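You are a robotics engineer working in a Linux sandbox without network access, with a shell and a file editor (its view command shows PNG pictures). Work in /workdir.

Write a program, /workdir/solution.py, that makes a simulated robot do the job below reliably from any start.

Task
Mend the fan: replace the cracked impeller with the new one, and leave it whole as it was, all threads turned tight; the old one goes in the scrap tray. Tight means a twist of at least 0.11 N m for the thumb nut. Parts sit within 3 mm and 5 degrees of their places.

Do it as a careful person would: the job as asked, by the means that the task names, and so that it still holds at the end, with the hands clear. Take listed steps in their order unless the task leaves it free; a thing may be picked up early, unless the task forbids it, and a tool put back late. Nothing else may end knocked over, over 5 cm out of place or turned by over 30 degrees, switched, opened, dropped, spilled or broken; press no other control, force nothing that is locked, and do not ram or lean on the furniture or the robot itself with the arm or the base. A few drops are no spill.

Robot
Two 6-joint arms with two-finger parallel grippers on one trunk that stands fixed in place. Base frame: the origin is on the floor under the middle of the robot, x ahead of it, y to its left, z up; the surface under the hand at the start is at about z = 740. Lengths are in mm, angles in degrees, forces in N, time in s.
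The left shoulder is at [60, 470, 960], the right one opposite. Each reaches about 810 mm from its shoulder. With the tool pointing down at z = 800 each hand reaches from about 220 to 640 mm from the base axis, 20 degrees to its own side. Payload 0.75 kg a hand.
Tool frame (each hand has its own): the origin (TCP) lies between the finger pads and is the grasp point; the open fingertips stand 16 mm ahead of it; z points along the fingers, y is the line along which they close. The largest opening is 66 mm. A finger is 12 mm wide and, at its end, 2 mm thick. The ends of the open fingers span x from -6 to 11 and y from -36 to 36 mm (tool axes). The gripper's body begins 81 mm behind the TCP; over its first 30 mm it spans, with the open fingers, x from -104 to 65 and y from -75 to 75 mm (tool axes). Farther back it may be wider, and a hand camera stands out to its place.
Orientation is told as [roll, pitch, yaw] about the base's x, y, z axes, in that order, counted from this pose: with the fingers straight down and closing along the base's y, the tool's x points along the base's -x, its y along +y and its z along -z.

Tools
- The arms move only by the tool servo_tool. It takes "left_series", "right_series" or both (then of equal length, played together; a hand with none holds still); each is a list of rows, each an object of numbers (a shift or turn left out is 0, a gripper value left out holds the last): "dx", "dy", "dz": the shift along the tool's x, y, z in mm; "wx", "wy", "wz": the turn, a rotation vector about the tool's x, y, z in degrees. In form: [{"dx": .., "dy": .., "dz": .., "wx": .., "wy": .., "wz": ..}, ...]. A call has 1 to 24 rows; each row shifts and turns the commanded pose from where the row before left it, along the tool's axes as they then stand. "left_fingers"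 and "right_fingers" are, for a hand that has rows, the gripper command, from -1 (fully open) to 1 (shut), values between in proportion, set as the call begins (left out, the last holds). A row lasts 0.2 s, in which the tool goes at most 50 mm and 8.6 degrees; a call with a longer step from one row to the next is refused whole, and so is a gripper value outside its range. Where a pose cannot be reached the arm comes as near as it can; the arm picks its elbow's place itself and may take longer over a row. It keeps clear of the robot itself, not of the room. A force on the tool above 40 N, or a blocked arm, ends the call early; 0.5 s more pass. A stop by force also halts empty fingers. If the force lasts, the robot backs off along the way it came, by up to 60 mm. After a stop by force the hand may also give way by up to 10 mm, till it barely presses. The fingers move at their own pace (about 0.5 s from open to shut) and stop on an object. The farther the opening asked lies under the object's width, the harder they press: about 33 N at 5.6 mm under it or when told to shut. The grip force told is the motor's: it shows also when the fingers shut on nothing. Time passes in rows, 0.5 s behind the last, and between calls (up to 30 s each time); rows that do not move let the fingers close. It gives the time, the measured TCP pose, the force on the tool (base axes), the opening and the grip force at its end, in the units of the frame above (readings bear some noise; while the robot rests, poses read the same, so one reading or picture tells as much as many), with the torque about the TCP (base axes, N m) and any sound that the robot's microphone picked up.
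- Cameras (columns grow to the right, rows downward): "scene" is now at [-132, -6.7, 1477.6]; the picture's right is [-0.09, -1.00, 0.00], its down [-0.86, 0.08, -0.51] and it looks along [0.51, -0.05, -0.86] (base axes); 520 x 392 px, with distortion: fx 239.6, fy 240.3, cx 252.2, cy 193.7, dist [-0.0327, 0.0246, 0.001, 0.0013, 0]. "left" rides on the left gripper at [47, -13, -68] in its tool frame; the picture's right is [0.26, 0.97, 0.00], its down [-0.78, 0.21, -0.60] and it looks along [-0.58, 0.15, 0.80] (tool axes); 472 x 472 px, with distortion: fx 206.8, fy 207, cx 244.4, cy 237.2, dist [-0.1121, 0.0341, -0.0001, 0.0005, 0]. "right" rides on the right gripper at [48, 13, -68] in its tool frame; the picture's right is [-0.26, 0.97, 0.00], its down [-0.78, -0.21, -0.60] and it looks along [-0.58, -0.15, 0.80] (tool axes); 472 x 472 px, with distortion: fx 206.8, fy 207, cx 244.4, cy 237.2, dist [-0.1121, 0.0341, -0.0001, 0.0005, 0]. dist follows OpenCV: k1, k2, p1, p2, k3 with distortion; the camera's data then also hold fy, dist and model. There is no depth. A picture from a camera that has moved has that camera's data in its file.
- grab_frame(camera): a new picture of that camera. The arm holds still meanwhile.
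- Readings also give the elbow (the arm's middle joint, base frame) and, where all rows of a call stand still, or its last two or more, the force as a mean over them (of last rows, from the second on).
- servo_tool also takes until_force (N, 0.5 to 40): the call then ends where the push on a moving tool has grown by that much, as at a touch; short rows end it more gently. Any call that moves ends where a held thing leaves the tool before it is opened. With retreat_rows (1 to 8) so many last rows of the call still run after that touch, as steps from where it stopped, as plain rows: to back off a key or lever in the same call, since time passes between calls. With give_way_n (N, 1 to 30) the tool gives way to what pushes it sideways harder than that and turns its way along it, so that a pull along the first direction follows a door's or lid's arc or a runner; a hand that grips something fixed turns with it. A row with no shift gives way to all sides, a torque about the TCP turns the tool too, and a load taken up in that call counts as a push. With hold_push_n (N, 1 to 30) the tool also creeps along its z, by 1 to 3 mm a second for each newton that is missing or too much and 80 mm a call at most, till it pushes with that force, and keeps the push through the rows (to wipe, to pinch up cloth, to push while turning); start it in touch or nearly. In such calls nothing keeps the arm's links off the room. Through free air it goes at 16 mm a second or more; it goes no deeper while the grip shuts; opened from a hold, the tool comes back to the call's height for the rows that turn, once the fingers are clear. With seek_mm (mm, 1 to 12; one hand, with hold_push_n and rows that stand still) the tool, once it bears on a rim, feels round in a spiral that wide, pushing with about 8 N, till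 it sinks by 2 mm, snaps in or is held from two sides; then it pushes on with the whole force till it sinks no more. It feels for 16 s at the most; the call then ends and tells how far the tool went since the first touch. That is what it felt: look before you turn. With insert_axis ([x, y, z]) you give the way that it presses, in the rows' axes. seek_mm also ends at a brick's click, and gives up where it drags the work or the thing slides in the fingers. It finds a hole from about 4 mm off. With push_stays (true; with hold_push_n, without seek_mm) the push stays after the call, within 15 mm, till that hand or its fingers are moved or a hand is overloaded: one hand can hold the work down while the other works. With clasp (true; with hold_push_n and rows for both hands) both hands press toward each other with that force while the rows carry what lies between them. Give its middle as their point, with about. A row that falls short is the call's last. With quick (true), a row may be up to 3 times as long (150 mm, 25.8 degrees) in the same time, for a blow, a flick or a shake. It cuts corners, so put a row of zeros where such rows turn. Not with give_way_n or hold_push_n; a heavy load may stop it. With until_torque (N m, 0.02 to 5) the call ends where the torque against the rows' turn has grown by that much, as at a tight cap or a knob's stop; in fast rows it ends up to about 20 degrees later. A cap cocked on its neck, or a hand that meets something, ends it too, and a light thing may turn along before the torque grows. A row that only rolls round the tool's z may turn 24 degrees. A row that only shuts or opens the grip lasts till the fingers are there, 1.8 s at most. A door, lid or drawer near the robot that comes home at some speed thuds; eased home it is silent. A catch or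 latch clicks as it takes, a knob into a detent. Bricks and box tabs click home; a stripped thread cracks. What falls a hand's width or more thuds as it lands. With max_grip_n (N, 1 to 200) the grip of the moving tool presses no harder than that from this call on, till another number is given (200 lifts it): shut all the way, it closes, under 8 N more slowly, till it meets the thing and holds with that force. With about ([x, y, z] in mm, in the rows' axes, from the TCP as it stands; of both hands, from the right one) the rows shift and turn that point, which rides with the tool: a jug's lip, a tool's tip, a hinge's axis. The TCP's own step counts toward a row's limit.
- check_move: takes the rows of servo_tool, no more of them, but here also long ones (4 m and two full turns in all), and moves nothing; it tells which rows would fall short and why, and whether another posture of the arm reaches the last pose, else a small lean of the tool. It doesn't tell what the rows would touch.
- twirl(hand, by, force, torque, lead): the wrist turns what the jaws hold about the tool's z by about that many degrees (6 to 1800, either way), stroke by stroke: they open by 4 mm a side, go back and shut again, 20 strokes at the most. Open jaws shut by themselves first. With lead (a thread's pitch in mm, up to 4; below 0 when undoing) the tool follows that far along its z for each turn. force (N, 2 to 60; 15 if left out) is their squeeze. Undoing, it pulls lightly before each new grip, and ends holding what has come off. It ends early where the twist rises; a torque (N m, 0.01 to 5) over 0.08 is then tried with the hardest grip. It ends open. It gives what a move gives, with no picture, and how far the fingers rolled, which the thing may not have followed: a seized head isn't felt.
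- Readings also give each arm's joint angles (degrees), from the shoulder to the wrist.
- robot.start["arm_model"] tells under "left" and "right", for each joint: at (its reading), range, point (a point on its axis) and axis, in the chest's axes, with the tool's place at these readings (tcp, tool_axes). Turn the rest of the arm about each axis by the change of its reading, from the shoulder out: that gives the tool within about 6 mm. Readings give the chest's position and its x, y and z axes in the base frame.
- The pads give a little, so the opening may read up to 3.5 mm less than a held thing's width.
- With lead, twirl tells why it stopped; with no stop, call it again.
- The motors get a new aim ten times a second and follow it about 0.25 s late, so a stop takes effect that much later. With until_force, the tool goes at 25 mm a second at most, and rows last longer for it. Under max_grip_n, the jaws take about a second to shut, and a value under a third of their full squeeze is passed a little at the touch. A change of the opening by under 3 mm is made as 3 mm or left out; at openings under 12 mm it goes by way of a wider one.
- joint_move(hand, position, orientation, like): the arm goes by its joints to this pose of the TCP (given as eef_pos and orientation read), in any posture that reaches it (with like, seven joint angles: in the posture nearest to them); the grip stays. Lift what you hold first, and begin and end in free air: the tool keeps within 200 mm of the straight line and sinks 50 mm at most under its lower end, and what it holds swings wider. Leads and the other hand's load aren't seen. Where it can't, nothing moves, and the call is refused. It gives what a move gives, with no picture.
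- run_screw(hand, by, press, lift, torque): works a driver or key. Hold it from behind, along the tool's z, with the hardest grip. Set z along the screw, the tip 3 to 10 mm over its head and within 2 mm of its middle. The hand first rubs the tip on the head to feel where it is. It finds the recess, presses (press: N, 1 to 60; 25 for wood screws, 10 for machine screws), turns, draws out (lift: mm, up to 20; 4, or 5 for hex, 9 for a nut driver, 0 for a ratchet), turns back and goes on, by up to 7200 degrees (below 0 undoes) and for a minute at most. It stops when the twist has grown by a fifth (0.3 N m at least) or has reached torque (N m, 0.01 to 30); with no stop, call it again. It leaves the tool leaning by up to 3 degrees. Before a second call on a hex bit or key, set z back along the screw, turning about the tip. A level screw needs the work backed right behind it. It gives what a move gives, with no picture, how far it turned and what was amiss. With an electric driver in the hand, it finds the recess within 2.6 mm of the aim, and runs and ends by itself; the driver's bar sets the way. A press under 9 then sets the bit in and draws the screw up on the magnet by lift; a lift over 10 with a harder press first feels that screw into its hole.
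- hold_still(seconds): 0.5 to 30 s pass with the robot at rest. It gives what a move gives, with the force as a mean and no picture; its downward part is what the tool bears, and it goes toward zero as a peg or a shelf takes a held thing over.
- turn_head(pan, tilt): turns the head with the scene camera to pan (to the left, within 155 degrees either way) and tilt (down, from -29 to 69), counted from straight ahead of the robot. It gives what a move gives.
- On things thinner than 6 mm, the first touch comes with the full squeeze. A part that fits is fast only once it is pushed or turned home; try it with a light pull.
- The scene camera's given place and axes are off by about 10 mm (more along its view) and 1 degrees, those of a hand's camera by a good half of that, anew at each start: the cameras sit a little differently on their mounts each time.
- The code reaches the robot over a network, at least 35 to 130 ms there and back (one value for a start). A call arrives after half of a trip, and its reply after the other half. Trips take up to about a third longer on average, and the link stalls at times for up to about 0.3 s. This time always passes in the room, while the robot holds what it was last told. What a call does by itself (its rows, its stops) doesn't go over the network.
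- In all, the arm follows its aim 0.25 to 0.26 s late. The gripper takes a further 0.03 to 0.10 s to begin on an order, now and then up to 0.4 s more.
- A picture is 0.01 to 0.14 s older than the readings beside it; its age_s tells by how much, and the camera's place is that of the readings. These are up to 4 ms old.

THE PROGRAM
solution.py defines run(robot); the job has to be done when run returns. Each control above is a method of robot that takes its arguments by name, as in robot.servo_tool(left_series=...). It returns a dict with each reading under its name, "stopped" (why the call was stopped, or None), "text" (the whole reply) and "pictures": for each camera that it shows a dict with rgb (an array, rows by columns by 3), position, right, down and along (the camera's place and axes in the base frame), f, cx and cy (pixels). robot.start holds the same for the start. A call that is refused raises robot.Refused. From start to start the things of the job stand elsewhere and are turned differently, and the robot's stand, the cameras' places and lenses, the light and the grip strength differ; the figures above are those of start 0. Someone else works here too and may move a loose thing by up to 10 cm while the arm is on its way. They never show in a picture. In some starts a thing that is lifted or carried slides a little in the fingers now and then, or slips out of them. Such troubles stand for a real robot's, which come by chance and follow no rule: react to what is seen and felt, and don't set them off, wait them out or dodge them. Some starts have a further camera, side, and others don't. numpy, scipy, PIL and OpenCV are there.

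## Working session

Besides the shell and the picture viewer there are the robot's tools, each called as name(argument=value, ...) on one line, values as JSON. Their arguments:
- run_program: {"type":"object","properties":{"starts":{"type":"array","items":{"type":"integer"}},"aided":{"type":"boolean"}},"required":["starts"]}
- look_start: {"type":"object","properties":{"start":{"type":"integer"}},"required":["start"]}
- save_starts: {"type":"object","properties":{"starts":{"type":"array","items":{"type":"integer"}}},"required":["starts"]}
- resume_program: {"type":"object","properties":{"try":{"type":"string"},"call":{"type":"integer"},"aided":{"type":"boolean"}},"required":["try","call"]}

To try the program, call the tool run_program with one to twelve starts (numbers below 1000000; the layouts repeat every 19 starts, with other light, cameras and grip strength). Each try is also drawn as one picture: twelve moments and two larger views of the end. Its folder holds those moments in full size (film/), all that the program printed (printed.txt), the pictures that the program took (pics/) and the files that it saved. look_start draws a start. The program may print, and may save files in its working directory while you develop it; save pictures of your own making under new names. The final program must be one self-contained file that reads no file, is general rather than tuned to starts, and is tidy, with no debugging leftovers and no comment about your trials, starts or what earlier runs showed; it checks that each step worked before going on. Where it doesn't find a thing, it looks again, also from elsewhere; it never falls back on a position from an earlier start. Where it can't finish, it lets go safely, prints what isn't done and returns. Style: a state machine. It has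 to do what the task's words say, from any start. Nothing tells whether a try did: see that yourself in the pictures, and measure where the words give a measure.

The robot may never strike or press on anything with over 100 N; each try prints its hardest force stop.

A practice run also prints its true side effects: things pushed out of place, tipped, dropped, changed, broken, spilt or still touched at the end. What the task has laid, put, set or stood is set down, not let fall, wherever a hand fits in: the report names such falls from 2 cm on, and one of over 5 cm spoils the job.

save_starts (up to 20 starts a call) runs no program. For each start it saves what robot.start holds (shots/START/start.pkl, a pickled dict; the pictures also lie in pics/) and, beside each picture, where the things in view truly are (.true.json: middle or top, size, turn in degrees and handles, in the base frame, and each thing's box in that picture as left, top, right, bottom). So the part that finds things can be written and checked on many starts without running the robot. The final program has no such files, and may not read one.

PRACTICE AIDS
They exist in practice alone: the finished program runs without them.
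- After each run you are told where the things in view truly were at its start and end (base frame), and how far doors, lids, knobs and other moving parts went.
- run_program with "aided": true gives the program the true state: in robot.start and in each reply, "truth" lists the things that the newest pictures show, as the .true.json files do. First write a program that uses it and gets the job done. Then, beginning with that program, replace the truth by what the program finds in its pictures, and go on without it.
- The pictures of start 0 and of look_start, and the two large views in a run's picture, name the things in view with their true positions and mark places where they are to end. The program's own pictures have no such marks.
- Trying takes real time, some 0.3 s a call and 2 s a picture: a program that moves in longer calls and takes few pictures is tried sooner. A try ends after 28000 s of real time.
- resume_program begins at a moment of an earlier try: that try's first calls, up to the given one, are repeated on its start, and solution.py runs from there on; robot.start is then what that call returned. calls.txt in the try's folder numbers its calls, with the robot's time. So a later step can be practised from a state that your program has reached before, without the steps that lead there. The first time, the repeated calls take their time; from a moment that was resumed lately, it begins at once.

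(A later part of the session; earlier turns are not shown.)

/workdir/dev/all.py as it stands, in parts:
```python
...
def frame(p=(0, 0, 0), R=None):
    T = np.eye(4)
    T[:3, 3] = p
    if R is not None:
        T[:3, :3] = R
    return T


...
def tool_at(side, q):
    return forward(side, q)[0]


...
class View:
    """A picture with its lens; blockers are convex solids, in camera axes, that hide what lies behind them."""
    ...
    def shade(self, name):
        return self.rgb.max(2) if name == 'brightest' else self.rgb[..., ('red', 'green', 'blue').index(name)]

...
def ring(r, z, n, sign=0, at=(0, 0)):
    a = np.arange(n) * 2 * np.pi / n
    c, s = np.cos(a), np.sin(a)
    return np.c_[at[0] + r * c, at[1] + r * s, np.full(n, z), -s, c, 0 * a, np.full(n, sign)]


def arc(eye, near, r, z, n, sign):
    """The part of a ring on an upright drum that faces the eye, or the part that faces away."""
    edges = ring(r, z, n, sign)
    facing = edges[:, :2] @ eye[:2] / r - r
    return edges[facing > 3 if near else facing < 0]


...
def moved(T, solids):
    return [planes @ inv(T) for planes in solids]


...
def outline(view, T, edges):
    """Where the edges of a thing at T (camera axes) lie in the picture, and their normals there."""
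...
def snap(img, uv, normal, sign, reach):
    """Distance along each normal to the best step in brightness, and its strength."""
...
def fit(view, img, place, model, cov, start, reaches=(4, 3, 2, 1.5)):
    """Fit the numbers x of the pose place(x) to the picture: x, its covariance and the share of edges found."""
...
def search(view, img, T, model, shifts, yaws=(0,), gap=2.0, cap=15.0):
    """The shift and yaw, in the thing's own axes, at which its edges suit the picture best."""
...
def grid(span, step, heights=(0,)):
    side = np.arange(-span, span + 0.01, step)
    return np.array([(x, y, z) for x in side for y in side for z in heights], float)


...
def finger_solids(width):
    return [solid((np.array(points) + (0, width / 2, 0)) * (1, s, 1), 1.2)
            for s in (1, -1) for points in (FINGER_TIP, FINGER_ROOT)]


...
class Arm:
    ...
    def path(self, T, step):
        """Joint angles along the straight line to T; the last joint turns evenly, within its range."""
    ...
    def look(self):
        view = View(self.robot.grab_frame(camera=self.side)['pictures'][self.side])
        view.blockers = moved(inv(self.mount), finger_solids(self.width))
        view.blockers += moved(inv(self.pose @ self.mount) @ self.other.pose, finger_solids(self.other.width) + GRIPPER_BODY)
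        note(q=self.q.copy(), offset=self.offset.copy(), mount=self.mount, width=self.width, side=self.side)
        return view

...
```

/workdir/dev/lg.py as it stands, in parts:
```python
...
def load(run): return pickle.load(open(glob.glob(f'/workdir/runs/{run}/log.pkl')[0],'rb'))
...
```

run_program(starts=[0], aided=true)

```text
start 0: the program ran to its end; ended at 45 s after 509 calls; force stops 0; side effects: none; picture: runs/022_start0/film.png
truly, at the start (base frame, mm): fan housing middle [441.0, -162.0, 768.0], turned -146.0 degrees; new impeller middle [499.0, -401.0, 756.0], turned -47.0 degrees; thumb nut middle [441.0, -162.0, 797.0], turned -146.0 degrees; fan guard middle [441.0, -162.0, 801.0], turned -146.0 degrees; cracked impeller middle [440.0, -163.0, 774.0], turned -146.0 degrees; fan scrap top [470.0, 188.0, 744.0], turned -116.0 degrees; scrap tray middle [470.0, 188.0, 752.0], turned -116.0 degrees
truly, at the end (base frame, mm): fan housing middle [441.0, -162.0, 768.0], turned -146.0 degrees; new impeller middle [499.0, -401.0, 756.0], turned -47.0 degrees; fan guard middle [441.0, -162.0, 801.0], turned -146.0 degrees; cracked impeller middle [440.0, -163.0, 774.0], turned -146.0 degrees; fan scrap top [470.0, 188.0, 744.0], turned -116.0 degrees; scrap tray middle [470.0, 188.0, 752.0], turned -116.0 degrees
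{'stopped': None, 'text': 'every row is in reach', 'every row is in reach': ''}
0 -100 [230, 240, 250, 230, 220, None]
0 -200 [230, 240, 250, 230, 230, None]
0 -300 [240, 250, 240, 230, 240, None]
0 -400 [250, 250, 230, 230, 250, None]
0 -500 [250, 230, 230, 250, 250, None]
-15 -100 [220, 240, 240, 220, 220, None]
-15 -200 [220, 230, 230, 210, 220, None]
-15 -300 [230, 230, 230, 210, 220, None]
-15 -400 [230, 230, 210, 200, 230, None]
-15 -500 [220, 210, 200, 220, 230, None]
right hand would fall short: row 1, 2 (row 1: joint 6 at its end (1 is at the shoulder); short by 5.0 mm and 6.0 degrees; no clear posture reaches the last pose from here; it does with the tool turned by [14.0, -2.0, -4.0] degrees about the base axes)
real 55 calls 509 cpu 1
```

```bash
cd /workdir/dev && python3 - <<'E'
from lg import *
L=load('021_start71')
print([t for t in L[483][2]['truth'] if 'nut' in t['name']])
E
cat > hb.py <<'E'
# residuals of the hub's rings, and on-shaft nut models
from lg import *
import os,lg
R=[];N=[]
for d in sorted(glob.glob('/workdir/runs/02[01]_start*')):
    L=load(os.path.basename(d)); st=None
    for i,(name,kw,r,nt) in enumerate(L):
        ns=nt.get('n',[]); look=[n for n in ns if 'offset' in n]; sh=[n for n in ns if 'share' in n and 'name' in n]
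        if look and sh and sh[-1]['share']>0.55:
            k=look[0]; C=tool_at(k['side'],k['q']+k['offset']+sh[-1]['x'][:6])@k['mount']; T=inv(C)@sh[-1]['obj']
            item=(d[-2:],i,r['pictures'][k['side']],k,T)
            if sh[-1]['name']=='new impeller': R.append(item)
            h=[n['height'] for n in ns if 'height' in n and n['height'][0]=='thumb nut']
            tz=[t['centre'][2]-747 for t in r['truth'] if t['name']=='thumb nut']
            if h and tz: N.append(item+(h[0],tz[0]))
pickle.dump((R,N[::2]+[n for n in N[1::2] if n[5][1]<0.6]),open('/tmp/hb.pkl','wb')); print(len(R),len(N))
res=[]
for run,i,pic,k,T in R:
    v=View(pic); o=[]
    for e in (ring(3.6,32,16,1),arc(inv(T)[:3,3],True,12.85,32,36,-1),arc(inv(T)[:3,3],False,12.85,32,36,0)):
        X,uv,nm=outline(v,T,e); off,s=snap(v.shade('blue'),uv,nm,e[:,6],2.5); o+=[np.median(off)]
    res.append(o+[X[:,2].mean()])
res=np.array(res); np.set_printoptions(precision=2); print(np.percentile(res,[5,25,50,75,95],axis=0))
E
python3 hb.py
```

```text
[{'name': 'thumb nut', 'centre': [349.0, -70.0, 775.0], 'size': [25.0, 25.0, 14.0], 'yaw': 16.0, 'tilt': 115, 'foot_top_z': [756.0, 794.0]}]
113 330
[[ -1.02  -0.09  -0.09  81.77]
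 [ -0.85  -0.04  -0.02  96.55]
 [ -0.7    0.     0.01 120.43]
 [ -0.57   0.03   0.03 146.21]
 [ -0.46   0.12   0.06 162.83]]
```

```bash
cd /workdir/dev && cat > hn.py <<'E'
from lg import *
R,N=pickle.load(open('/tmp/hb.pkl','rb'))
np.set_printoptions(precision=2)
res=[]
for run,i,pic,k,T,h,tz in N:
    if h[1]<0.8: continue
    v=View(pic); o=[]; Tn=T@frame(h[2]); e0=inv(Tn)[:3,3]
    for e in (ring(3.3,14,16,1),arc(e0,True,12.3,14,36,-1),arc(e0,False,12.55,13.6,36,0)):
        X,uv,nm=outline(v,Tn,e); off,s=snap(v.shade('brightest'),uv,nm,e[:,6],2.5); o+=[np.median(off),np.median(s)]
    res.append(o)
print(np.percentile(res,[5,25,50,75,95],axis=0))
M={'old':nut_edges,'top':lambda eye:np.vstack([ring(3.2,14,20,1),arc(eye,True,12.3,14,36,-1),arc(eye,False,12.55,13.6,36,0)]),
'top2':lambda eye:np.vstack([ring(3.2,14,20,1),arc(eye,True,12.3,14,36,0),arc(eye,False,12.55,13.6,36,0)])}
for name,m in M.items():
    S=[];E=[]
    for run,i,pic,k,T,h,tz in N:
        v=View(pic); v.blockers=moved(inv(k['mount']),finger_solids(k['width'])); img=v.shade('brightest'); Tn=T@frame((0,0,53))
        rough=search(v,img,Tn,m,grid(0,1,np.arange(-8,12,0.5)))
        x,_,share=fit(v,img,lambda x:Tn@frame(x),m,np.diag([.5,.5,5.])**2,rough[:3,3],(2,1.5)); S.append(share);E.append(53+x[2]-tz)
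    print(name,np.percentile(S,[0,2,10,50]),np.percentile(E,[0,2,10,50,90,98,100]))
E
python3 hn.py
```

```text
[[-0.28  5.93 -3.    0.   -0.2  13.5 ]
 [-0.14  7.44 -2.79  0.   -0.08 20.14]
 [-0.04  8.97 -2.27  0.37 -0.03 30.53]
 [ 0.04 14.38 -0.56  4.22  0.02 35.  ]
 [ 0.14 18.24  0.15  9.    0.1  40.  ]]
old [0.31 0.39 0.68 0.9 ] [-2.69 -1.81 -0.55 -0.05  0.57  0.88  1.46]
top [0.61 0.69 0.71 0.76] [-0.96 -0.75 -0.47 -0.    0.48  0.75  1.32]
top2 [0.73 0.76 0.78 0.84] [-0.9  -0.74 -0.47  0.    0.51  0.76  1.3 ]
```

```bash
cd /workdir/dev; ls; wc -l src/*; cat build.sh; cat src/a_math.py src/b_vision.py
```

```text
all.py
an1.py
an2.py
an3.py
an4.py
an5.py
an6.py
arm.py
base.py
build.sh
cams.py
core.py
core2.py
cv1.py
cv2_.py
ff.py
fing.pkl
fing1.py
fing2.py
fing3.py
h1.py
h2.py
hb.py
hn.py
jj.py
k1.py
k2.py
k3.py
lg.py
logw.py
mont.py
mount.pkl
op.py
ortho.py
ov.py
plan.py
pp.py
q1.py
q2.py
r1.py
r2.py
resume.py
s1.py
sh.py
sl.py
sm.py
src
src_020
sub.py
t1.py
top.py
tw.py
vis0.py
wrap.py
x1.py
x10.py
x2.py
x3.py
x4.py
x5.py
x6.py
x7.py
x8.py
x9.py
  149 src/a_math.py
  228 src/b_vision.py
   93 src/c_models.py
  246 src/d_arm.py
  253 src/e_bench.py
  429 src/f_job.py
 1398 total
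#!/bin/bash
# build.sh [max_trouble] [stop_state] [extra file]
cd /workdir/dev; (cat src/*.py; echo "MAX_TROUBLE=${1:-99}; STOP_AT='${2:-none}'"; cat ${3:-/dev/null} wrap.py) > ../solution.py; cat src/*.py > all.py; echo "def note(**kw): pass" >> all.py; python3 -c "import ast;ast.parse(open('/workdir/solution.py').read())"; python3 -m pyflakes all.py 2>/dev/null
"""Mend the fan: the right hand works, the left hand holds the housing and scraps the old impeller.

Lengths are in mm, angles in degrees, forces in N. Poses are 4 x 4 matrices in the base frame.
"""
from contextlib import suppress

import cv2
import numpy as np
from numpy.linalg import inv, norm
from scipy.ndimage import gaussian_filter, gaussian_filter1d, map_coordinates
from scipy.spatial import ConvexHull
from scipy.spatial.transform import Rotation

TABLE_Z = 740.0


class Trouble(Exception):
    """A step did not work; the state that raised it is tried again."""


# ---------------------------------------------------------------- poses

def turn(vector):
    return Rotation.from_rotvec(np.array(vector, float), degrees=True).as_matrix()


def turn_of(R):
    return Rotation.from_matrix(R).as_rotvec(degrees=True)


def frame(p=(0, 0, 0), R=None):
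    T = np.eye(4)
    T[:3, 3] = p
    if R is not None:
        T[:3, :3] = R
    return T


def flat(x, y, z=0.0, yaw=0.0):
    return frame((x, y, z), turn((0, 0, yaw)))


def twist(v):
    return frame(v[:3], turn(v[3:]))


def twist_of(T):
    return np.r_[T[:3, 3], turn_of(T[:3, :3])]


def apply(T, X):
    return np.asarray(X, float) @ T[:3, :3].T + T[:3, 3]


def raised(T, dz):
    return frame((0, 0, dz)) @ T


def bearing(v):
    return np.degrees(np.arctan2(v[1], v[0]))


def yaw_of(T):
    return bearing(T[:, 0])


def tilt_of(T):
    return np.degrees(np.arccos(np.clip(T[2, 2], -1, 1)))


def apart(A, B):
    return norm(A[:2, 3] - B[:2, 3])


def wrap(angle, period=360.0):
    return (angle + period / 2) % period - period / 2


def between(A, B, t):
    """The level pose that lies the share t of the way from A to B."""
    return flat(*(A[:3, 3] + t * (B[:3, 3] - A[:3, 3])), yaw_of(A) + t * wrap(yaw_of(B) - yaw_of(A)))


# ---------------------------------------------------------------- arm geometry

SHOULDER = {'left': np.array([60.0, 470.0, 960.0]), 'right': np.array([60.0, -470.0, 960.0])}
MIRROR = {'left': np.array([-1, 1, 1, -1, 1, -1]), 'right': np.ones(6)}
UPPER_ARM, UPPER_RISE, FOREARM, WRIST = 305.84, 78.78, 300.0, 200.0
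LINKS = ((2, (0, 0, 0)), (1, (59.5, 0, 300.0)), (1, (FOREARM, 0, 0)), (0, (0, 0, 0)), (1, (0, 0, 0)), (0, (WRIST, 0, 0)))
TOOL_ON_WRIST = np.array([[0.0, 0, 1], [0, 1, 0], [-1, 0, 0]])
DOWN = np.diag([-1.0, 1.0, -1.0])
TIP = 15.5
EASY_STRETCH = 582.0


def forward(side, q):
    """Tool pose and Jacobian (per radian) at the joint angles q."""
    T, axes, points = frame(SHOULDER[side]), [], []
    for angle, (axis, link) in zip(q * MIRROR[side] - (0, 0, 90, 0, 0, 0), LINKS):
        axes.append(T[:3, axis])
        points.append(T[:3, 3])
        T = T @ frame(R=turn(np.eye(3)[axis] * angle)) @ frame(link)
    axes = np.array(axes) * MIRROR[side][:, None]
    return T @ frame(R=TOOL_ON_WRIST), np.vstack([np.cross(axes, T[:3, 3] - np.array(points)).T, axes.T])


def tool_at(side, q):
    return forward(side, q)[0]


def joints_for(side, T, fourth=0.0):
    """Joint angles for the tool pose T; where a straight wrist leaves the fourth open, it stays near the one given."""
    wrist = apply(T, (0, 0, -WRIST)) - SHOULDER[side]
    d = min(norm(wrist), UPPER_ARM + FOREARM - 0.5)
    rise = bearing((norm(wrist[:2]), wrist[2]))
    upper = rise + np.degrees(np.arccos((UPPER_ARM ** 2 + d * d - FOREARM ** 2) / (2 * UPPER_ARM * d)))
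    fore = rise - np.degrees(np.arccos((FOREARM ** 2 + d * d - UPPER_ARM ** 2) / (2 * FOREARM * d)))
    R = (turn((0, 0, bearing(wrist))) @ turn((0, -fore, 0))).T @ T[:3, :3] @ TOOL_ON_WRIST.T
    spin = fourth * MIRROR[side][3]
    _, aside, under = turn((-spin, 0, 0)) @ R[:, 0]
    spin += bearing((under ** 2 + 4e-4, -aside * under))
    R = turn((-spin, 0, 0)) @ R
    bend = bearing((R[0, 0], -R[2, 0]))
    roll = bearing((turn((0, -bend, 0)) @ R)[1:, 1])
    return np.array([bearing(wrist), UPPER_RISE - upper, 90 - fore - UPPER_RISE + upper, spin, bend, roll]) * MIRROR[side]


def stretch(side, T):
    return norm(apply(T, (0, 0, -WRIST)) - SHOULDER[side])


def heading_to(side, p):
    return bearing(np.asarray(p)[:2] - SHOULDER[side][:2])


def pointing(tip, heading, lean=0.0, roll=0.0, across=2.5):
    """Tool pose with the fingertips at tip, leaning from the vertical so that they point towards heading."""
    R = turn((0, 0, heading)) @ turn((0, -lean, 0)) @ DOWN @ turn((0, 0, roll))
    return frame(tip, R) @ frame((-across, 0, -TIP))


def reaching(side, tip, roll=0.0):
    """The most upright tool pose with which the arm has its fingertips at tip."""
    for lean in range(0, 60, 2):
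        T = pointing(tip, heading_to(side, tip), lean, roll)
        if stretch(side, T) < EASY_STRETCH:
            return T
    raise Trouble('a place is out of reach')


# ---------------------------------------------------------------- pictures

def sample(img, uv):
    return map_coordinates(img, [uv[..., 1], uv[..., 0]], order=1, mode='nearest')


def camera_pose(picture):
    u, _, vt = np.linalg.svd(np.array([picture['right'], picture['down'], picture['along']], float).T)
    return frame(picture['position'], u @ vt)


class View:
    """A picture with its lens; blockers are convex solids, in camera axes, that hide what lies behind them."""

    def __init__(self, picture):
        self.rgb = gaussian_filter(np.asarray(picture['rgb'], np.float32), (0.7, 0.7, 0))
        self.size = np.array(self.rgb.shape[1::-1])
        self.focal = np.array([picture['f'], picture.get('fy', picture['f'])], float)
        self.centre = np.array([picture['cx'], picture['cy']], float)
        self.dist = np.array(picture.get('dist', np.zeros(5)), float)
        self.pose = camera_pose(picture)
        self.blockers = []

    def shade(self, name):
        return self.rgb.max(2) if name == 'brightest' else self.rgb[..., ('red', 'green', 'blue').index(name)]

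    def distortion(self, xy):
        k1, k2, p1, p2, k3 = self.dist
        x, y = xy[..., 0], xy[..., 1]
        r2 = x * x + y * y
        gain = 1 + r2 * (k1 + r2 * (k2 + r2 * k3))
        shift = np.stack([2 * p1 * x * y + p2 * (r2 + 2 * x * x), p1 * (r2 + 2 * y * y) + 2 * p2 * x * y], -1)
        return gain[..., None], shift

    def project(self, X):
        xy = X[..., :2] / np.maximum(X[..., 2:], 1.0)
        gain, shift = self.distortion(xy)
        return (xy * gain + shift) * self.focal + self.centre

    def rays(self, uv):
        xy = seen = (np.asarray(uv, float) - self.centre) / self.focal
        for _ in range(12):
            gain, shift = self.distortion(xy)
            xy = (seen - shift) / gain
        return np.concatenate([xy, np.ones_like(xy[..., :1])], -1)

    def shows(self, X):
        """Which of the points (camera axes) lie in the picture and in front of the blockers."""
        uv = self.project(X)
        inside = (X[..., 2] > 0.45 * norm(X, axis=-1)) & ((uv > 3) & (uv < self.size - 4)).all(-1)
        inside[inside] = ~blocked(np.zeros(3), X[inside], self.blockers)
        return inside


# An edge model is an array of rows (point, direction, sign); the sign tells which side is the brighter, 0 for either.

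def line(a, b, n, sign=0):
    a, b = np.array(a, float), np.array(b, float)
    return np.c_[np.linspace(a, b, n), np.tile((b - a) / norm(b - a), (n, 1)), np.full(n, sign)]


def ring(r, z, n, sign=0, at=(0, 0)):
    a = np.arange(n) * 2 * np.pi / n
    c, s = np.cos(a), np.sin(a)
    return np.c_[at[0] + r * c, at[1] + r * s, np.full(n, z), -s, c, 0 * a, np.full(n, sign)]


def arc(eye, near, r, z, n, sign):
    """The part of a ring on an upright drum that faces the eye, or the part that faces away."""
    edges = ring(r, z, n, sign)
    facing = edges[:, :2] @ eye[:2] / r - r
    return edges[facing > 3 if near else facing < 0]


def solid(points, grow=0.0):
    planes = np.unique(ConvexHull(np.array(points, float)).equations.round(6), axis=0)
    planes[:, 3] -= grow
    return planes


def box(xs, ys, zs):
    return solid([(x, y, z) for x in xs for y in ys for z in zs])


def drum(*levels):
    return solid(np.vstack([ring(r, z, 16)[:, :3] for r, z in levels]))


def moved(T, solids):
    return [planes @ inv(T) for planes in solids]


def blocked(eye, X, solids):
    hidden = np.zeros(len(X), bool)
    for planes in solids:
        slope = (X - eye) @ planes[:, :3].T
        t = -(planes[:, :3] @ eye + planes[:, 3]) / np.where(abs(slope) < 1e-9, 1e-9, slope)
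        enter = np.where(slope < -1e-9, t, 0.0).max(1)
        leave = np.where(slope > -1e-9, t, 1.0).min(1)
        hidden |= np.maximum(enter, 0) < np.minimum(leave, 1.0)
    return hidden


def outline(view, T, edges):
    """Where the edges of a thing at T (camera axes) lie in the picture, and their normals there."""
    X = apply(T, edges[:, :3])
    uv = view.project(X)
    along = view.project(X + 0.1 * edges[:, 3:6] @ T[:3, :3].T) - uv
    along /= norm(along, axis=1)[:, None] + 1e-12
    return X, uv, np.c_[-along[:, 1], along[:, 0]]


def snap(img, uv, normal, sign, reach):
    """Distance along each normal to the best step in brightness, and its strength."""
    s = np.arange(-reach - 0.5, reach + 0.51, 0.25)
    profile = sample(img, uv[:, None] + normal[:, None] * s[None, :, None])
    slope = 4 * gaussian_filter1d(profile, 2, axis=1, order=1, mode='nearest')
    slope = np.where(sign[:, None] == 0, abs(slope), slope * sign[:, None])
    peak = np.zeros_like(slope, bool)
    peak[:, 3:-3] = (slope[:, 3:-3] >= slope[:, 2:-4]) & (slope[:, 3:-3] > slope[:, 4:-2])
    k = np.clip((slope * peak * (1 - 0.4 * (s / reach) ** 2)).argmax(1), 1, len(s) - 2)
    i = np.arange(len(uv))
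    a, b, c = slope[i, k - 1], slope[i, k], slope[i, k + 1]
    return s[k] + 0.25 * np.clip(0.5 * (a - c) / (a - 2 * b + c - 1e-9), -1, 1), b * peak[i, k]


def fit(view, img, place, model, cov, start, reaches=(4, 3, 2, 1.5)):
    """Fit the numbers x of the pose place(x) to the picture: x, its covariance and the share of edges found."""
    x, prior = np.array(start, float), inv(cov)
    for reach in reaches:
        T = place(x)
        edges = model(inv(T)[:3, 3])
        edges = edges[view.shows(apply(T, edges[:, :3]))]
        if len(edges) < 12:
            return x, cov, 0.0
        _, uv, normal = outline(view, T, edges)
        off, strength = snap(img, uv, normal, edges[:, 6], reach)
        J = np.stack([((view.project(apply(place(x + d), edges[:, :3])) - uv) * normal).sum(1) / 0.01
                      for d in np.eye(len(x)) * 0.01], 1)
        step = np.zeros(len(x))
        for scale in np.geomspace(reach * 0.7, max(0.3, reach * 0.15), 5):
            weight = (strength > 1.2) / (1 + ((off - J @ step) / scale) ** 2) ** 2 / max(scale, 0.5) ** 2 * 0.5
            info = J.T @ (J * weight[:, None]) + prior
            step = np.linalg.solve(info, J.T @ (weight * off) - prior @ x)
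        x = x + step
    good = (abs(off - J @ step) < 0.8) & (strength > 1.2)
    note(fit=(uv, good))
    return x, inv(info), float(good.mean())


def search(view, img, T, model, shifts, yaws=(0,), gap=2.0, cap=15.0):
    """The shift and yaw, in the thing's own axes, at which its edges suit the picture best."""
    best = (-np.inf, None)
    for yaw in yaws:
        turned = T @ flat(0, 0, 0, yaw)
        edges = model(inv(turned)[:3, 3])
        edges = edges[view.shows(apply(turned, edges[:, :3]))]
        X, _, normal = outline(view, turned, edges)
        uv = view.project(X[None] + (shifts @ T[:3, :3].T)[:, None])
        step = sample(img, uv + gap * normal) - sample(img, uv - gap * normal)
        step = np.clip(np.where(edges[:, 6] == 0, 0.3 * abs(step), step * edges[:, 6]), -cap, cap)
        score = step.sum(1) / max(len(edges), 1)
        if score.max() > best[0]:
            best = (score.max(), flat(*shifts[score.argmax()], yaw))
    return best[1]


def grid(span, step, heights=(0,)):
    side = np.arange(-span, span + 0.01, step)
    return np.array([(x, y, z) for x in side for y in side for z in heights], float)


def footprint_gap(pose, half, xy):
    """Distance of points from a box (two half sides) or a disc (one radius) that stands at pose."""
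    local = (np.asarray(xy)[..., :2] - pose[:2, 3]) @ pose[:2, :2]
    if len(half) == 1:
        return norm(local, axis=-1) - half[0]
    d = abs(local) - half
    return norm(np.maximum(d, 0), axis=-1) + np.minimum(d.max(-1), 0)


class TopView:
    """A picture laid flat on a level plane, with maps of the colours that differ from the table's."""
    CELL = 3.0

    def __init__(self, view, camera, height):
        self.xy = np.stack(np.meshgrid(np.arange(205, 900, self.CELL), np.arange(-660, 640, self.CELL), indexing='ij'), -1)
        X = apply(inv(camera), np.dstack([self.xy, np.full(self.xy.shape[:2], TABLE_Z + height)]))
        self.seen = view.shows(X)
        rgb = np.log(cv2.remap(view.rgb, view.project(X).astype(np.float32), None, cv2.INTER_LINEAR) + 6)
        cool, green, light = rgb[..., 2] - rgb[..., 0], rgb[..., 1] - rgb[..., 0], rgb[..., 0]
        table = self.seen & (self.xy[..., 0] < 720)
        if not table.any():
            raise Trouble('the table is not in view')
        wood = table & (cool <= np.median(cool[table]))
        cool, green, light = (c - np.median(c[wood]) for c in (cool, green, light))

        def ramp(v, a, b):
            return np.clip((v - a) / (b - a), 0, 1)
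        grey = ramp(cool, 0.2, 0.4) * ramp(cool, 1.15, 0.95)
        yellow = ramp(green - 0.45 * cool, 0.1, 0.18) * ramp(cool, 0.35, 0.2)
        self.maps = {'pale': np.maximum(grey * ramp(light, -0.9, -0.6), yellow), 'dark': grey * ramp(light, -0.1, -0.35),
                     'blue': ramp(cool, 0.95, 1.2), 'yellow': yellow}

    def blank(self, pose, half):
        self.seen &= footprint_gap(pose, half, self.xy) > 12

    def best(self, colour, half, yaws, allowed):
        """Score and pose of the footprint that the colour fills best while it leaves a band around it empty."""
        band = 10 + 0.15 * half[0]
        n = int((norm(half) + band) / self.CELL) + 1
        cells = np.stack(np.meshgrid(*[np.arange(-n, n + 1) * self.CELL] * 2, indexing='ij'), -1)
        filled = self.maps[colour] * self.seen

        def share(kernel, least):
            kernel = (kernel / kernel.sum()).astype(np.float32)
            of, seen = (cv2.filter2D(m.astype(np.float32), -1, kernel, borderType=cv2.BORDER_CONSTANT) for m in (filled, self.seen))
            return of / np.maximum(seen, least)
        best = (0.0, None)
        for yaw in yaws:
            gap = footprint_gap(flat(0, 0, 0, yaw), half, cells)
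            score = (share(gap < 0, 0.7) - share((gap > self.CELL) & (gap < band), 0.3)) * allowed
            k = np.unravel_index(score.argmax(), score.shape)
            if score[k] > best[0]:
                best = (float(score[k]), flat(*self.xy[k], TABLE_Z, yaw))
        return best
```

```bash
cd /workdir/dev; cat src/c_models.py src/d_arm.py
```

```text
# ---------------------------------------------------------------- the fingers and the things

FINGER_LINES = (((8.9, 2.73, 14.0), (13.81, 12.96, -10.0), 14, 1), ((6.5, -0.1, 16.3), (0.0, 0.05, 14.75), 5, -1),
                ((-2.29, 0.3, 12.0), (-17.77, 4.6, -30.0), 18, -1))
FINGER_TIP = [(8.4, 0, 16.5), (-1.5, 0, 14.5), (8.4, 2, 16.5), (-1.5, 2, 14.5),
              (17, 19, -25), (-17, 19, -25), (18, 4.5, -30), (-18, 4.5, -30)]
FINGER_ROOT = [(x, y, z) for x in (-20, 20) for y, z in ((5, -32), (16, -26), (38, -27), (48, -37), (56, -75), (9, -75))]
GRIPPER_BODY = [box((-22, 22), (-77, 77), (-112, -58)), box((0, 67), (-35, 35), (-100, -60)),
                box((-106, 0), (-24, 24), (-137, -93)), box((-38, 38), (-38, 38), (-230, -100))]


def finger_edges(width):
    return np.vstack([line(*((np.array(p) + (0, width / 2, 0)) * (1, s, 1) for p in (a, b)), n, -sign * s)
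                      for s in (1, -1) for a, b, n, sign in FINGER_LINES])


def finger_solids(width):
    return [solid((np.array(points) + (0, width / 2, 0)) * (1, s, 1), 1.2)
            for s in (1, -1) for points in (FINGER_TIP, FINGER_ROOT)]


PLATE_TOP, FLANGE_TOP, SHROUD_TOP, SHAFT_TOP = 7.0, 29.7, 39.8, 56.0
IMPELLER_SEAT, NUT_SEAT, GUARD_SEAT = 18.0, 50.0, 33.0
HOUSING_SOLIDS = [box((s * 105.7, s * 110.5), (-75.5, 75.5), (4, FLANGE_TOP - 0.5)) for s in (1, -1)] + [drum((60, 7), (60, 40))]
GUARD_SOLIDS = [drum((65, 0), (65, 10), (56, 31), (17, 42)), drum((16.5, 38), (16.5, 56))]
GUARD_DOME = [drum((56, 10), (56, 31), (17, 42))]
GUARD_WIRES = np.vstack([ring(r, z, 24)[1::2] for r, z in ((27.3, 36.5), (39.2, 33.1), (52.1, 30.0))]
                        + [line((*33 * way, 34.7), (*46 * way, 31.0), 2) for way in ring(1, 0, 12)[:, :2]])
NUT_SOLIDS = [drum((13.5, 0), (13.5, 14))]
IMPELLER_SOLIDS = [drum((54, 0), (54, 19)), drum((14, 0), (14, 32))]


def plate_edges(eye, solids):
    edges = [ring(7.1, 8.7, 14, 1, (sx * 92.2, sy * 60.15)) for sx in (1, -1) for sy in (1, -1)]
    for s in (1, -1):
        z = PLATE_TOP - (3 if s * eye[1] > 75 else 0.2)
        edges += [line((s * 100, s * 75, z), (-s * 100, s * 75, z), 30, -1),
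                  line((s * 110, -s * 72, FLANGE_TOP), (s * 110, s * 72, FLANGE_TOP), 20, -1),
                  line((s * 106.3, -s * 72, FLANGE_TOP), (s * 106.3, s * 72, FLANGE_TOP), 12, 1)]
    edges = np.vstack(edges)
    return edges[~blocked(eye, edges[:, :3], HOUSING_SOLIDS + solids)]


def lifted(edges, dz):
    return edges + (0, 0, dz, 0, 0, 0, 0)


def knob_edges(eye):
    return np.vstack([arc(eye, True, 14.1, 56, 36, -1), arc(eye, False, 16.1, 53.3, 36, -1)])


def open_fan_edges(eye):
    return np.vstack([plate_edges(eye, []), ring(55.5, SHROUD_TOP, 60, 1)])


def closed_fan_edges(eye):
    guard = np.vstack([knob_edges(eye), arc(eye, False, 63.8, 10, 40, 0)])
    return np.vstack([plate_edges(eye, moved(frame((0, 0, GUARD_SEAT)), GUARD_SOLIDS)), lifted(guard, GUARD_SEAT)])


def guard_edges(eye):
    far = arc(eye, False, 63.8, 10, 60, 0)
    far = far[~blocked(eye, far[:, :3], GUARD_DOME)]
    wires = GUARD_WIRES[~blocked(eye, GUARD_WIRES[:, :3], GUARD_SOLIDS[1:])]
    side = np.cross(wires[:, 3:6], wires[:, :3] - eye)
    side = np.c_[1.1 * side / norm(side, axis=1)[:, None], np.zeros((len(side), 4))]
    return np.vstack([knob_edges(eye), far, arc(eye, True, 63.6, 0, 60, 0), wires + side, wires - side])


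def nut_edges(eye):
    return np.vstack([ring(3.3, 14, 16, 1), arc(eye, False, 12.55, 13.6, 36, 1), arc(eye, True, 12.4, 0.2, 36, 1)])


def hub_edges(eye):
    return np.vstack([ring(3.6, 32, 16, 1), arc(eye, True, 12.85, 32, 36, -1), arc(eye, False, 12.85, 32, 36, 0)])


class Thing:
    """What is known of a thing; its pose is that of the middle of its underside."""

    def __init__(self, name, half, top, colour, least_score, edges=None, shade='blue', solids=(), width=0.0, depth=0.0,
                 yaws=(0,), weight=0.0):
        self.name, self.half, self.top, self.weight = name, half, top, weight
        self.colour, self.least_score = colour, least_score
        self.edges, self.shade, self.solids, self.yaws = edges, shade, list(solids), yaws
        self.width, self.depth = width, depth
        self.pose = None
        self.on_fan = False

    def gap(self, xy):
        return footprint_gap(self.pose, self.half, xy)


# ---------------------------------------------------------------- arms

STIFFNESS = np.array([100.0, 250.0, 270.0, 20.0, 110.0, 9.0])
PLAY = np.array([0.15, 0.8, 0.33, 0.12, 0.08, 0.06])
OFFSET_SPREAD = np.array([1.0, 1.0, 1.0, 2.5, 2.5, 3.0])
OFFSET_DRIFT = np.array([0.1, 0.2, 0.3, 0.3, 0.3, 0.2])
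ROW_KEYS = ('dx', 'dy', 'dz', 'wx', 'wy', 'wz')


class Stopped(Trouble):
    """The robot ended a move early."""


class Arm:
    """One arm.

    q are the joint angles as read and aim those commanded. A moving joint trails its aim by its play, which is
    learned in free air. offset is what the hand camera finds the readings to be off by.
    """

    def __init__(self, robot, side):
        self.robot, self.side, self.other = robot, side, None
        self.read(robot.start)
        self.aim = self.q.copy()
        self.mount = inv(tool_at(side, self.q)) @ camera_pose(robot.start['pictures'][side])
        self.offset = np.zeros(6)
        self.doubt()
        self.play = PLAY.copy()
        self.lag_cov = np.tile(np.diag([0.5, 0.1]) ** 2, (6, 1, 1))
        self.load = self.held = None
        self.heard = ''

    def doubt(self):
        """Take the offset as unknown; cov is that of the offset and of the thing last tracked."""
        self.cov = np.diag(np.r_[OFFSET_SPREAD, 1, 1, 1] ** 2)

    def read(self, reply):
        side = self.side
        R = Rotation.from_euler('xyz', reply[side + '_orientation'], degrees=True).as_matrix() @ DOWN
        self.q = joints_for(side, frame(reply[side + '_eef_pos'], R), reply[side + '_joint angles'][4])
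        self.width = reply[side + '_width']
        self.force = np.array(reply[side + '_force'], float)
        self.torque = np.array(reply[side + '_torque'], float)

    @property
    def pose(self):
        return tool_at(self.side, self.q + self.offset)

    @property
    def load_pose(self):
        return self.pose @ self.held

    def send(self, aims, **options):
        poses = [tool_at(self.side, q) for q in [self.aim, *aims]]
        rows = [dict(zip(ROW_KEYS, map(float, twist_of(inv(a) @ b)))) for a, b in zip(poses, poses[1:])]
        for i in range(0, len(rows), 24):
            reply = self.robot.servo_tool(**{self.side + '_series': rows[i:i + 24]}, **options)
            self.aim = aims[i:i + 24][-1].copy()
            self.heard += ' '.join(part for part in reply['text'].split('\n') if part.startswith('heard'))
            for arm in (self, self.other):
                arm.read(reply)
                miss = twist_of(inv(tool_at(arm.side, arm.aim)) @ tool_at(arm.side, arm.felt_aim()))
                if reply['stopped'] or norm(miss[:3]) > 12 or norm(miss[3:]) > 3:
                    note(resync=(arm.side, miss))
                    arm.aim = arm.felt_aim()
            if reply['stopped']:
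                raise Stopped(reply['stopped'].split(';')[0])
            if 'would meet' in reply['text']:
                raise Trouble('the %s arm would meet the robot' % self.side)

    def ramp(self, aim, rows, **options):
        self.send(list(np.linspace(self.aim, aim, rows + 1)[1:]), **options)

    def path(self, T, step):
        """Joint angles along the straight line to T; the last joint turns evenly, within its range."""
        here, start = self.pose, self.q + self.offset
        goal, slip = joints_for(self.side, T), start - joints_for(self.side, here)
        swing = np.degrees(np.arccos(np.clip(here[:3, 2] @ T[:3, 2], -1, 1)))
        spin = abs(goal - start)[[0, 3, 5]].sum()
        n = int(np.ceil(max(1, norm(T[:3, 3] - here[:3, 3]) / step, np.hypot(swing, spin) / 6.0)))
        path = []
        for t in np.arange(1, n + 1) / n:
            axis = here[:3, 2] + t * (T[:3, 2] - here[:3, 2])
            R = Rotation.align_vectors([axis], [here[:3, 2]])[0].as_matrix() @ here[:3, :3]
            q = joints_for(self.side, frame(here[:3, 3] + t * (T[:3, 3] - here[:3, 3]), R)) + (1 - t) * slip
            q[5] = start[5] + t * (goal[5] - start[5])
            path.append(q - self.offset)
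        return path

    def move(self, T, step=25.0, free=True):
        """Go straight to T, leading each joint by its play, and leave the joints unloaded there."""
        before, q = self.q.copy(), self.q.copy()
        lead, way, aims = self.aim - self.q, np.zeros(6), []
        for goal in self.path(T, step):
            moving = abs(goal - q) > 0.03
            way[moving] = np.sign(goal - q)[moving]
            lead[moving] = (way * self.play)[moving]
            q[moving] = goal[moving]
            aims.append(q + lead)
        self.send([(self.aim + aims[0]) / 2] + aims + [aims[-1]] * 3 + [q])
        went = norm(self.q - before)
        self.lag_cov += np.diag([0.04 + 0.01 * went, 0.005 + 0.001 * went]) ** 2
        self.cov[:6, :6] += np.diag(OFFSET_DRIFT ** 2) * min(went, 60.0) / 30.0
        for j, felt in enumerate(self.felt_aim()):
            self.learn(j, 0, felt, 0.25)
            if free and way[j]:
                self.learn(j, way[j], self.q[j] + way[j] * self.play[j] - lead[j], 0.2)
        note(goal=T, pose=self.pose, play=self.play.copy())

    def strain(self, wrench):
        """How far each joint yields to a force and a torque (N mm) at the TCP."""
        return np.degrees(forward(self.side, self.q)[1].T @ wrench / 1000 / STIFFNESS)

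    def felt_aim(self):
        """Where the aims lie, to judge by the motors' torques."""
        weight = self.load.weight if self.load else 0
        return self.q - self.strain(np.r_[self.force + (0, 0, weight), 1000 * self.torque])

    def learn(self, joint, way, aim, noise):
        """Weigh in a measure of a joint's aim; one taken from a move that way also tells of its play."""
        h, cov = np.array([1.0, way]), self.lag_cov[joint]
        gain = cov @ h / (h @ cov @ h + noise ** 2)
        change = gain * np.clip(self.aim[joint] - aim, -1.5, 1.5)
        self.aim[joint] -= change[0]
        self.play[joint] = np.clip(self.play[joint] + change[1], 0.4 * PLAY[joint], 1.8 * PLAY[joint])
        cov -= np.outer(gain, h @ cov)

    def settle(self, T, across=0.8, along=1.5, point=(0, 0, TIP), tries=8):
        """Correct until the given point of the tool is where T wants it, across and along the vertical."""
        for _ in range(tries):
            miss = apply(self.pose, point) - apply(T, point)
            if norm(miss[:2]) < across and abs(miss[2]) < along and norm(turn_of((inv(T) @ self.pose)[:3, :3])) < 1.0:
                return
            self.move(T, 10.0)

    def lower(self, T, lag=2.5, step=2.0):
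        """Go down to T in short steps; True where something stopped the hand first."""
        for z in np.r_[np.arange(self.pose[2, 3] - step, T[2, 3], -step), T[2, 3]]:
            for _ in range(3):
                self.move(raised(T, z - T[2, 3]), free=False)
                if self.pose[2, 3] < z + lag:
                    break
            else:
                return True
        return False

    def fingers(self, width):
        self.send([self.aim] * 4, **{self.side + '_fingers': float(np.clip(1 - width / 33.0, -1, 1))})

    def push(self, force, at=(0, 0, 0)):
        """Add to the force that the tool puts on what it touches."""
        self.ramp(self.aim + self.strain(np.r_[force, np.cross(self.pose[:3, :3] @ np.array(at, float), force)]), 3)

    def press(self, newtons, at=(0, 0, TIP)):
        """Bear straight down with about that force."""
        for _ in range(10):
            missing = self.force - (0, 0, newtons)
            if abs(missing[2]) < 2.5 and norm(missing[:2]) < 7:
                return True
            self.push(np.clip(missing * (0.5, 0.5, 0.8), -9, 9), at)
        return abs(self.force[2] - newtons) < 6

    def slacken(self):
        self.ramp(self.q, 3)

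    def roll(self, angle, pace=20.0, **options):
        """Turn the last joint alone to that angle."""
        self.ramp(np.r_[self.aim[:5], angle], int(abs(angle - self.aim[5]) / pace) + 1, **options)

    def look(self):
        view = View(self.robot.grab_frame(camera=self.side)['pictures'][self.side])
        view.blockers = moved(inv(self.mount), finger_solids(self.width))
        view.blockers += moved(inv(self.pose @ self.mount) @ self.other.pose, finger_solids(self.other.width) + GRIPPER_BODY)
        note(q=self.q.copy(), offset=self.offset.copy(), mount=self.mount, width=self.width, side=self.side)
        return view

    def calibrate(self):
        """Find how the hand camera sits on its mount, from the open fingers in its picture."""
        view = self.look()
        view.blockers = []
        edges, img, given = finger_edges(self.width), view.shade('brightest'), inv(self.mount)
        shifts = grid(15, 1.0, np.arange(-20, 21, 4)) @ given[:3, :3]
        rough = given @ search(view, np.log(img + 8), given, lambda eye: edges, shifts, gap=3, cap=0.6)
        x, _, share = fit(view, img, lambda x: twist(x) @ given, lambda eye: edges, np.diag([5, 5, 5, 0.4, 0.4, 0.4]) ** 2,
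                          twist_of(rough @ self.mount), (6, 3, 2, 1.5))
        note(share=share)
        if share < 0.6:
            return False
        self.mount = inv(twist(x) @ given)
        return True

    def track(self, view, thing, slack):
        """Refine both the pose of a resting thing and the arm's offset; slack is how far the thing may be off."""
        cov = self.cov.copy()
        if slack:
            cov[6:], cov[:, 6:] = 0, 0
        cov[6:, 6:] += np.eye(3) * max(slack, 0.2) ** 2
        guess, img, span = thing.pose, view.shade(thing.shade), min(2 * slack + 6, 28)
        shifts = grid(span, max(1.0, span / 14), np.arange(-16, 17, 8) if slack > 6 else (0,))

        def camera(x):
            return tool_at(self.side, self.q + self.offset + x[:6]) @ self.mount

        def shifted(x):
            return flat(x[6], x[7]) @ guess @ flat(0, 0, 0, x[8])

        def place(x):
            return inv(camera(x)) @ shifted(x)

        def fit_from(x, reaches):
            seen = camera(x) @ place(np.zeros(9))
            x[6:] = *(seen - guess)[:2, 3], wrap(yaw_of(seen) - yaw_of(guess))
            rough = search(view, img, place(x), thing.edges, shifts, thing.yaws if slack > 3 else (0,))
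            rise = guess[2, 3] - seen[2, 3] - rough[2, 3]
            x[:6] += np.degrees(np.linalg.lstsq(forward(self.side, self.q)[1], (0, 0, rise, 0, 0, 0), rcond=1e-4)[0])
            x[6:] += *(shifted(x)[:2, :2] @ rough[:2, 3]), yaw_of(rough)
            return fit(view, img, place, thing.edges, cov, x, reaches)
        best = fit_from(np.zeros(9), (6, 4, 3, 2, 1.5) if slack > 2 else (3, 2, 1.5))
        for draw in np.random.default_rng(0).multivariate_normal(np.zeros(9), cov, 10 * (slack > 6)):
            if best[2] < 0.8:
                best = max(best, fit_from(draw, (16, 12, 8, 6, 4, 3, 2, 1.5)), key=lambda result: result[2])
        x, cov, share = best
        note(share=share, x=x, obj=shifted(x), name=thing.name)
        if share < 0.6:
            return False
        thing.pose, self.offset, self.cov = shifted(x), self.offset + x[:6], cov
        return True

    def gauge(self, view):
        """Refine how the load sits in the fingers, then let it hide what lies behind it."""
        load, img = self.load, view.shade(self.load.shade)
        grip = frame((0, 0, load.top - load.depth / 2))

        def held(x):
            return self.held @ grip @ twist(x) @ inv(grip)
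        shifts = grid(2, 1.0, np.arange(-8, 2.1, 1.0))
        rough = search(view, img, inv(self.mount) @ self.held, load.edges, shifts)
        x, _, share = fit(view, img, lambda x: inv(self.mount) @ held(x), load.edges,
                          np.diag([1.0, 1.0, 2.0, 1.5, 1.5, 1.5]) ** 2, twist_of(rough), (3, 2, 1.5))
        note(gauge=(share, x))
        if share > 0.45:
            self.held = held(x)
        view.blockers += moved(inv(self.mount) @ self.held, load.solids)
        return share > 0.45
```

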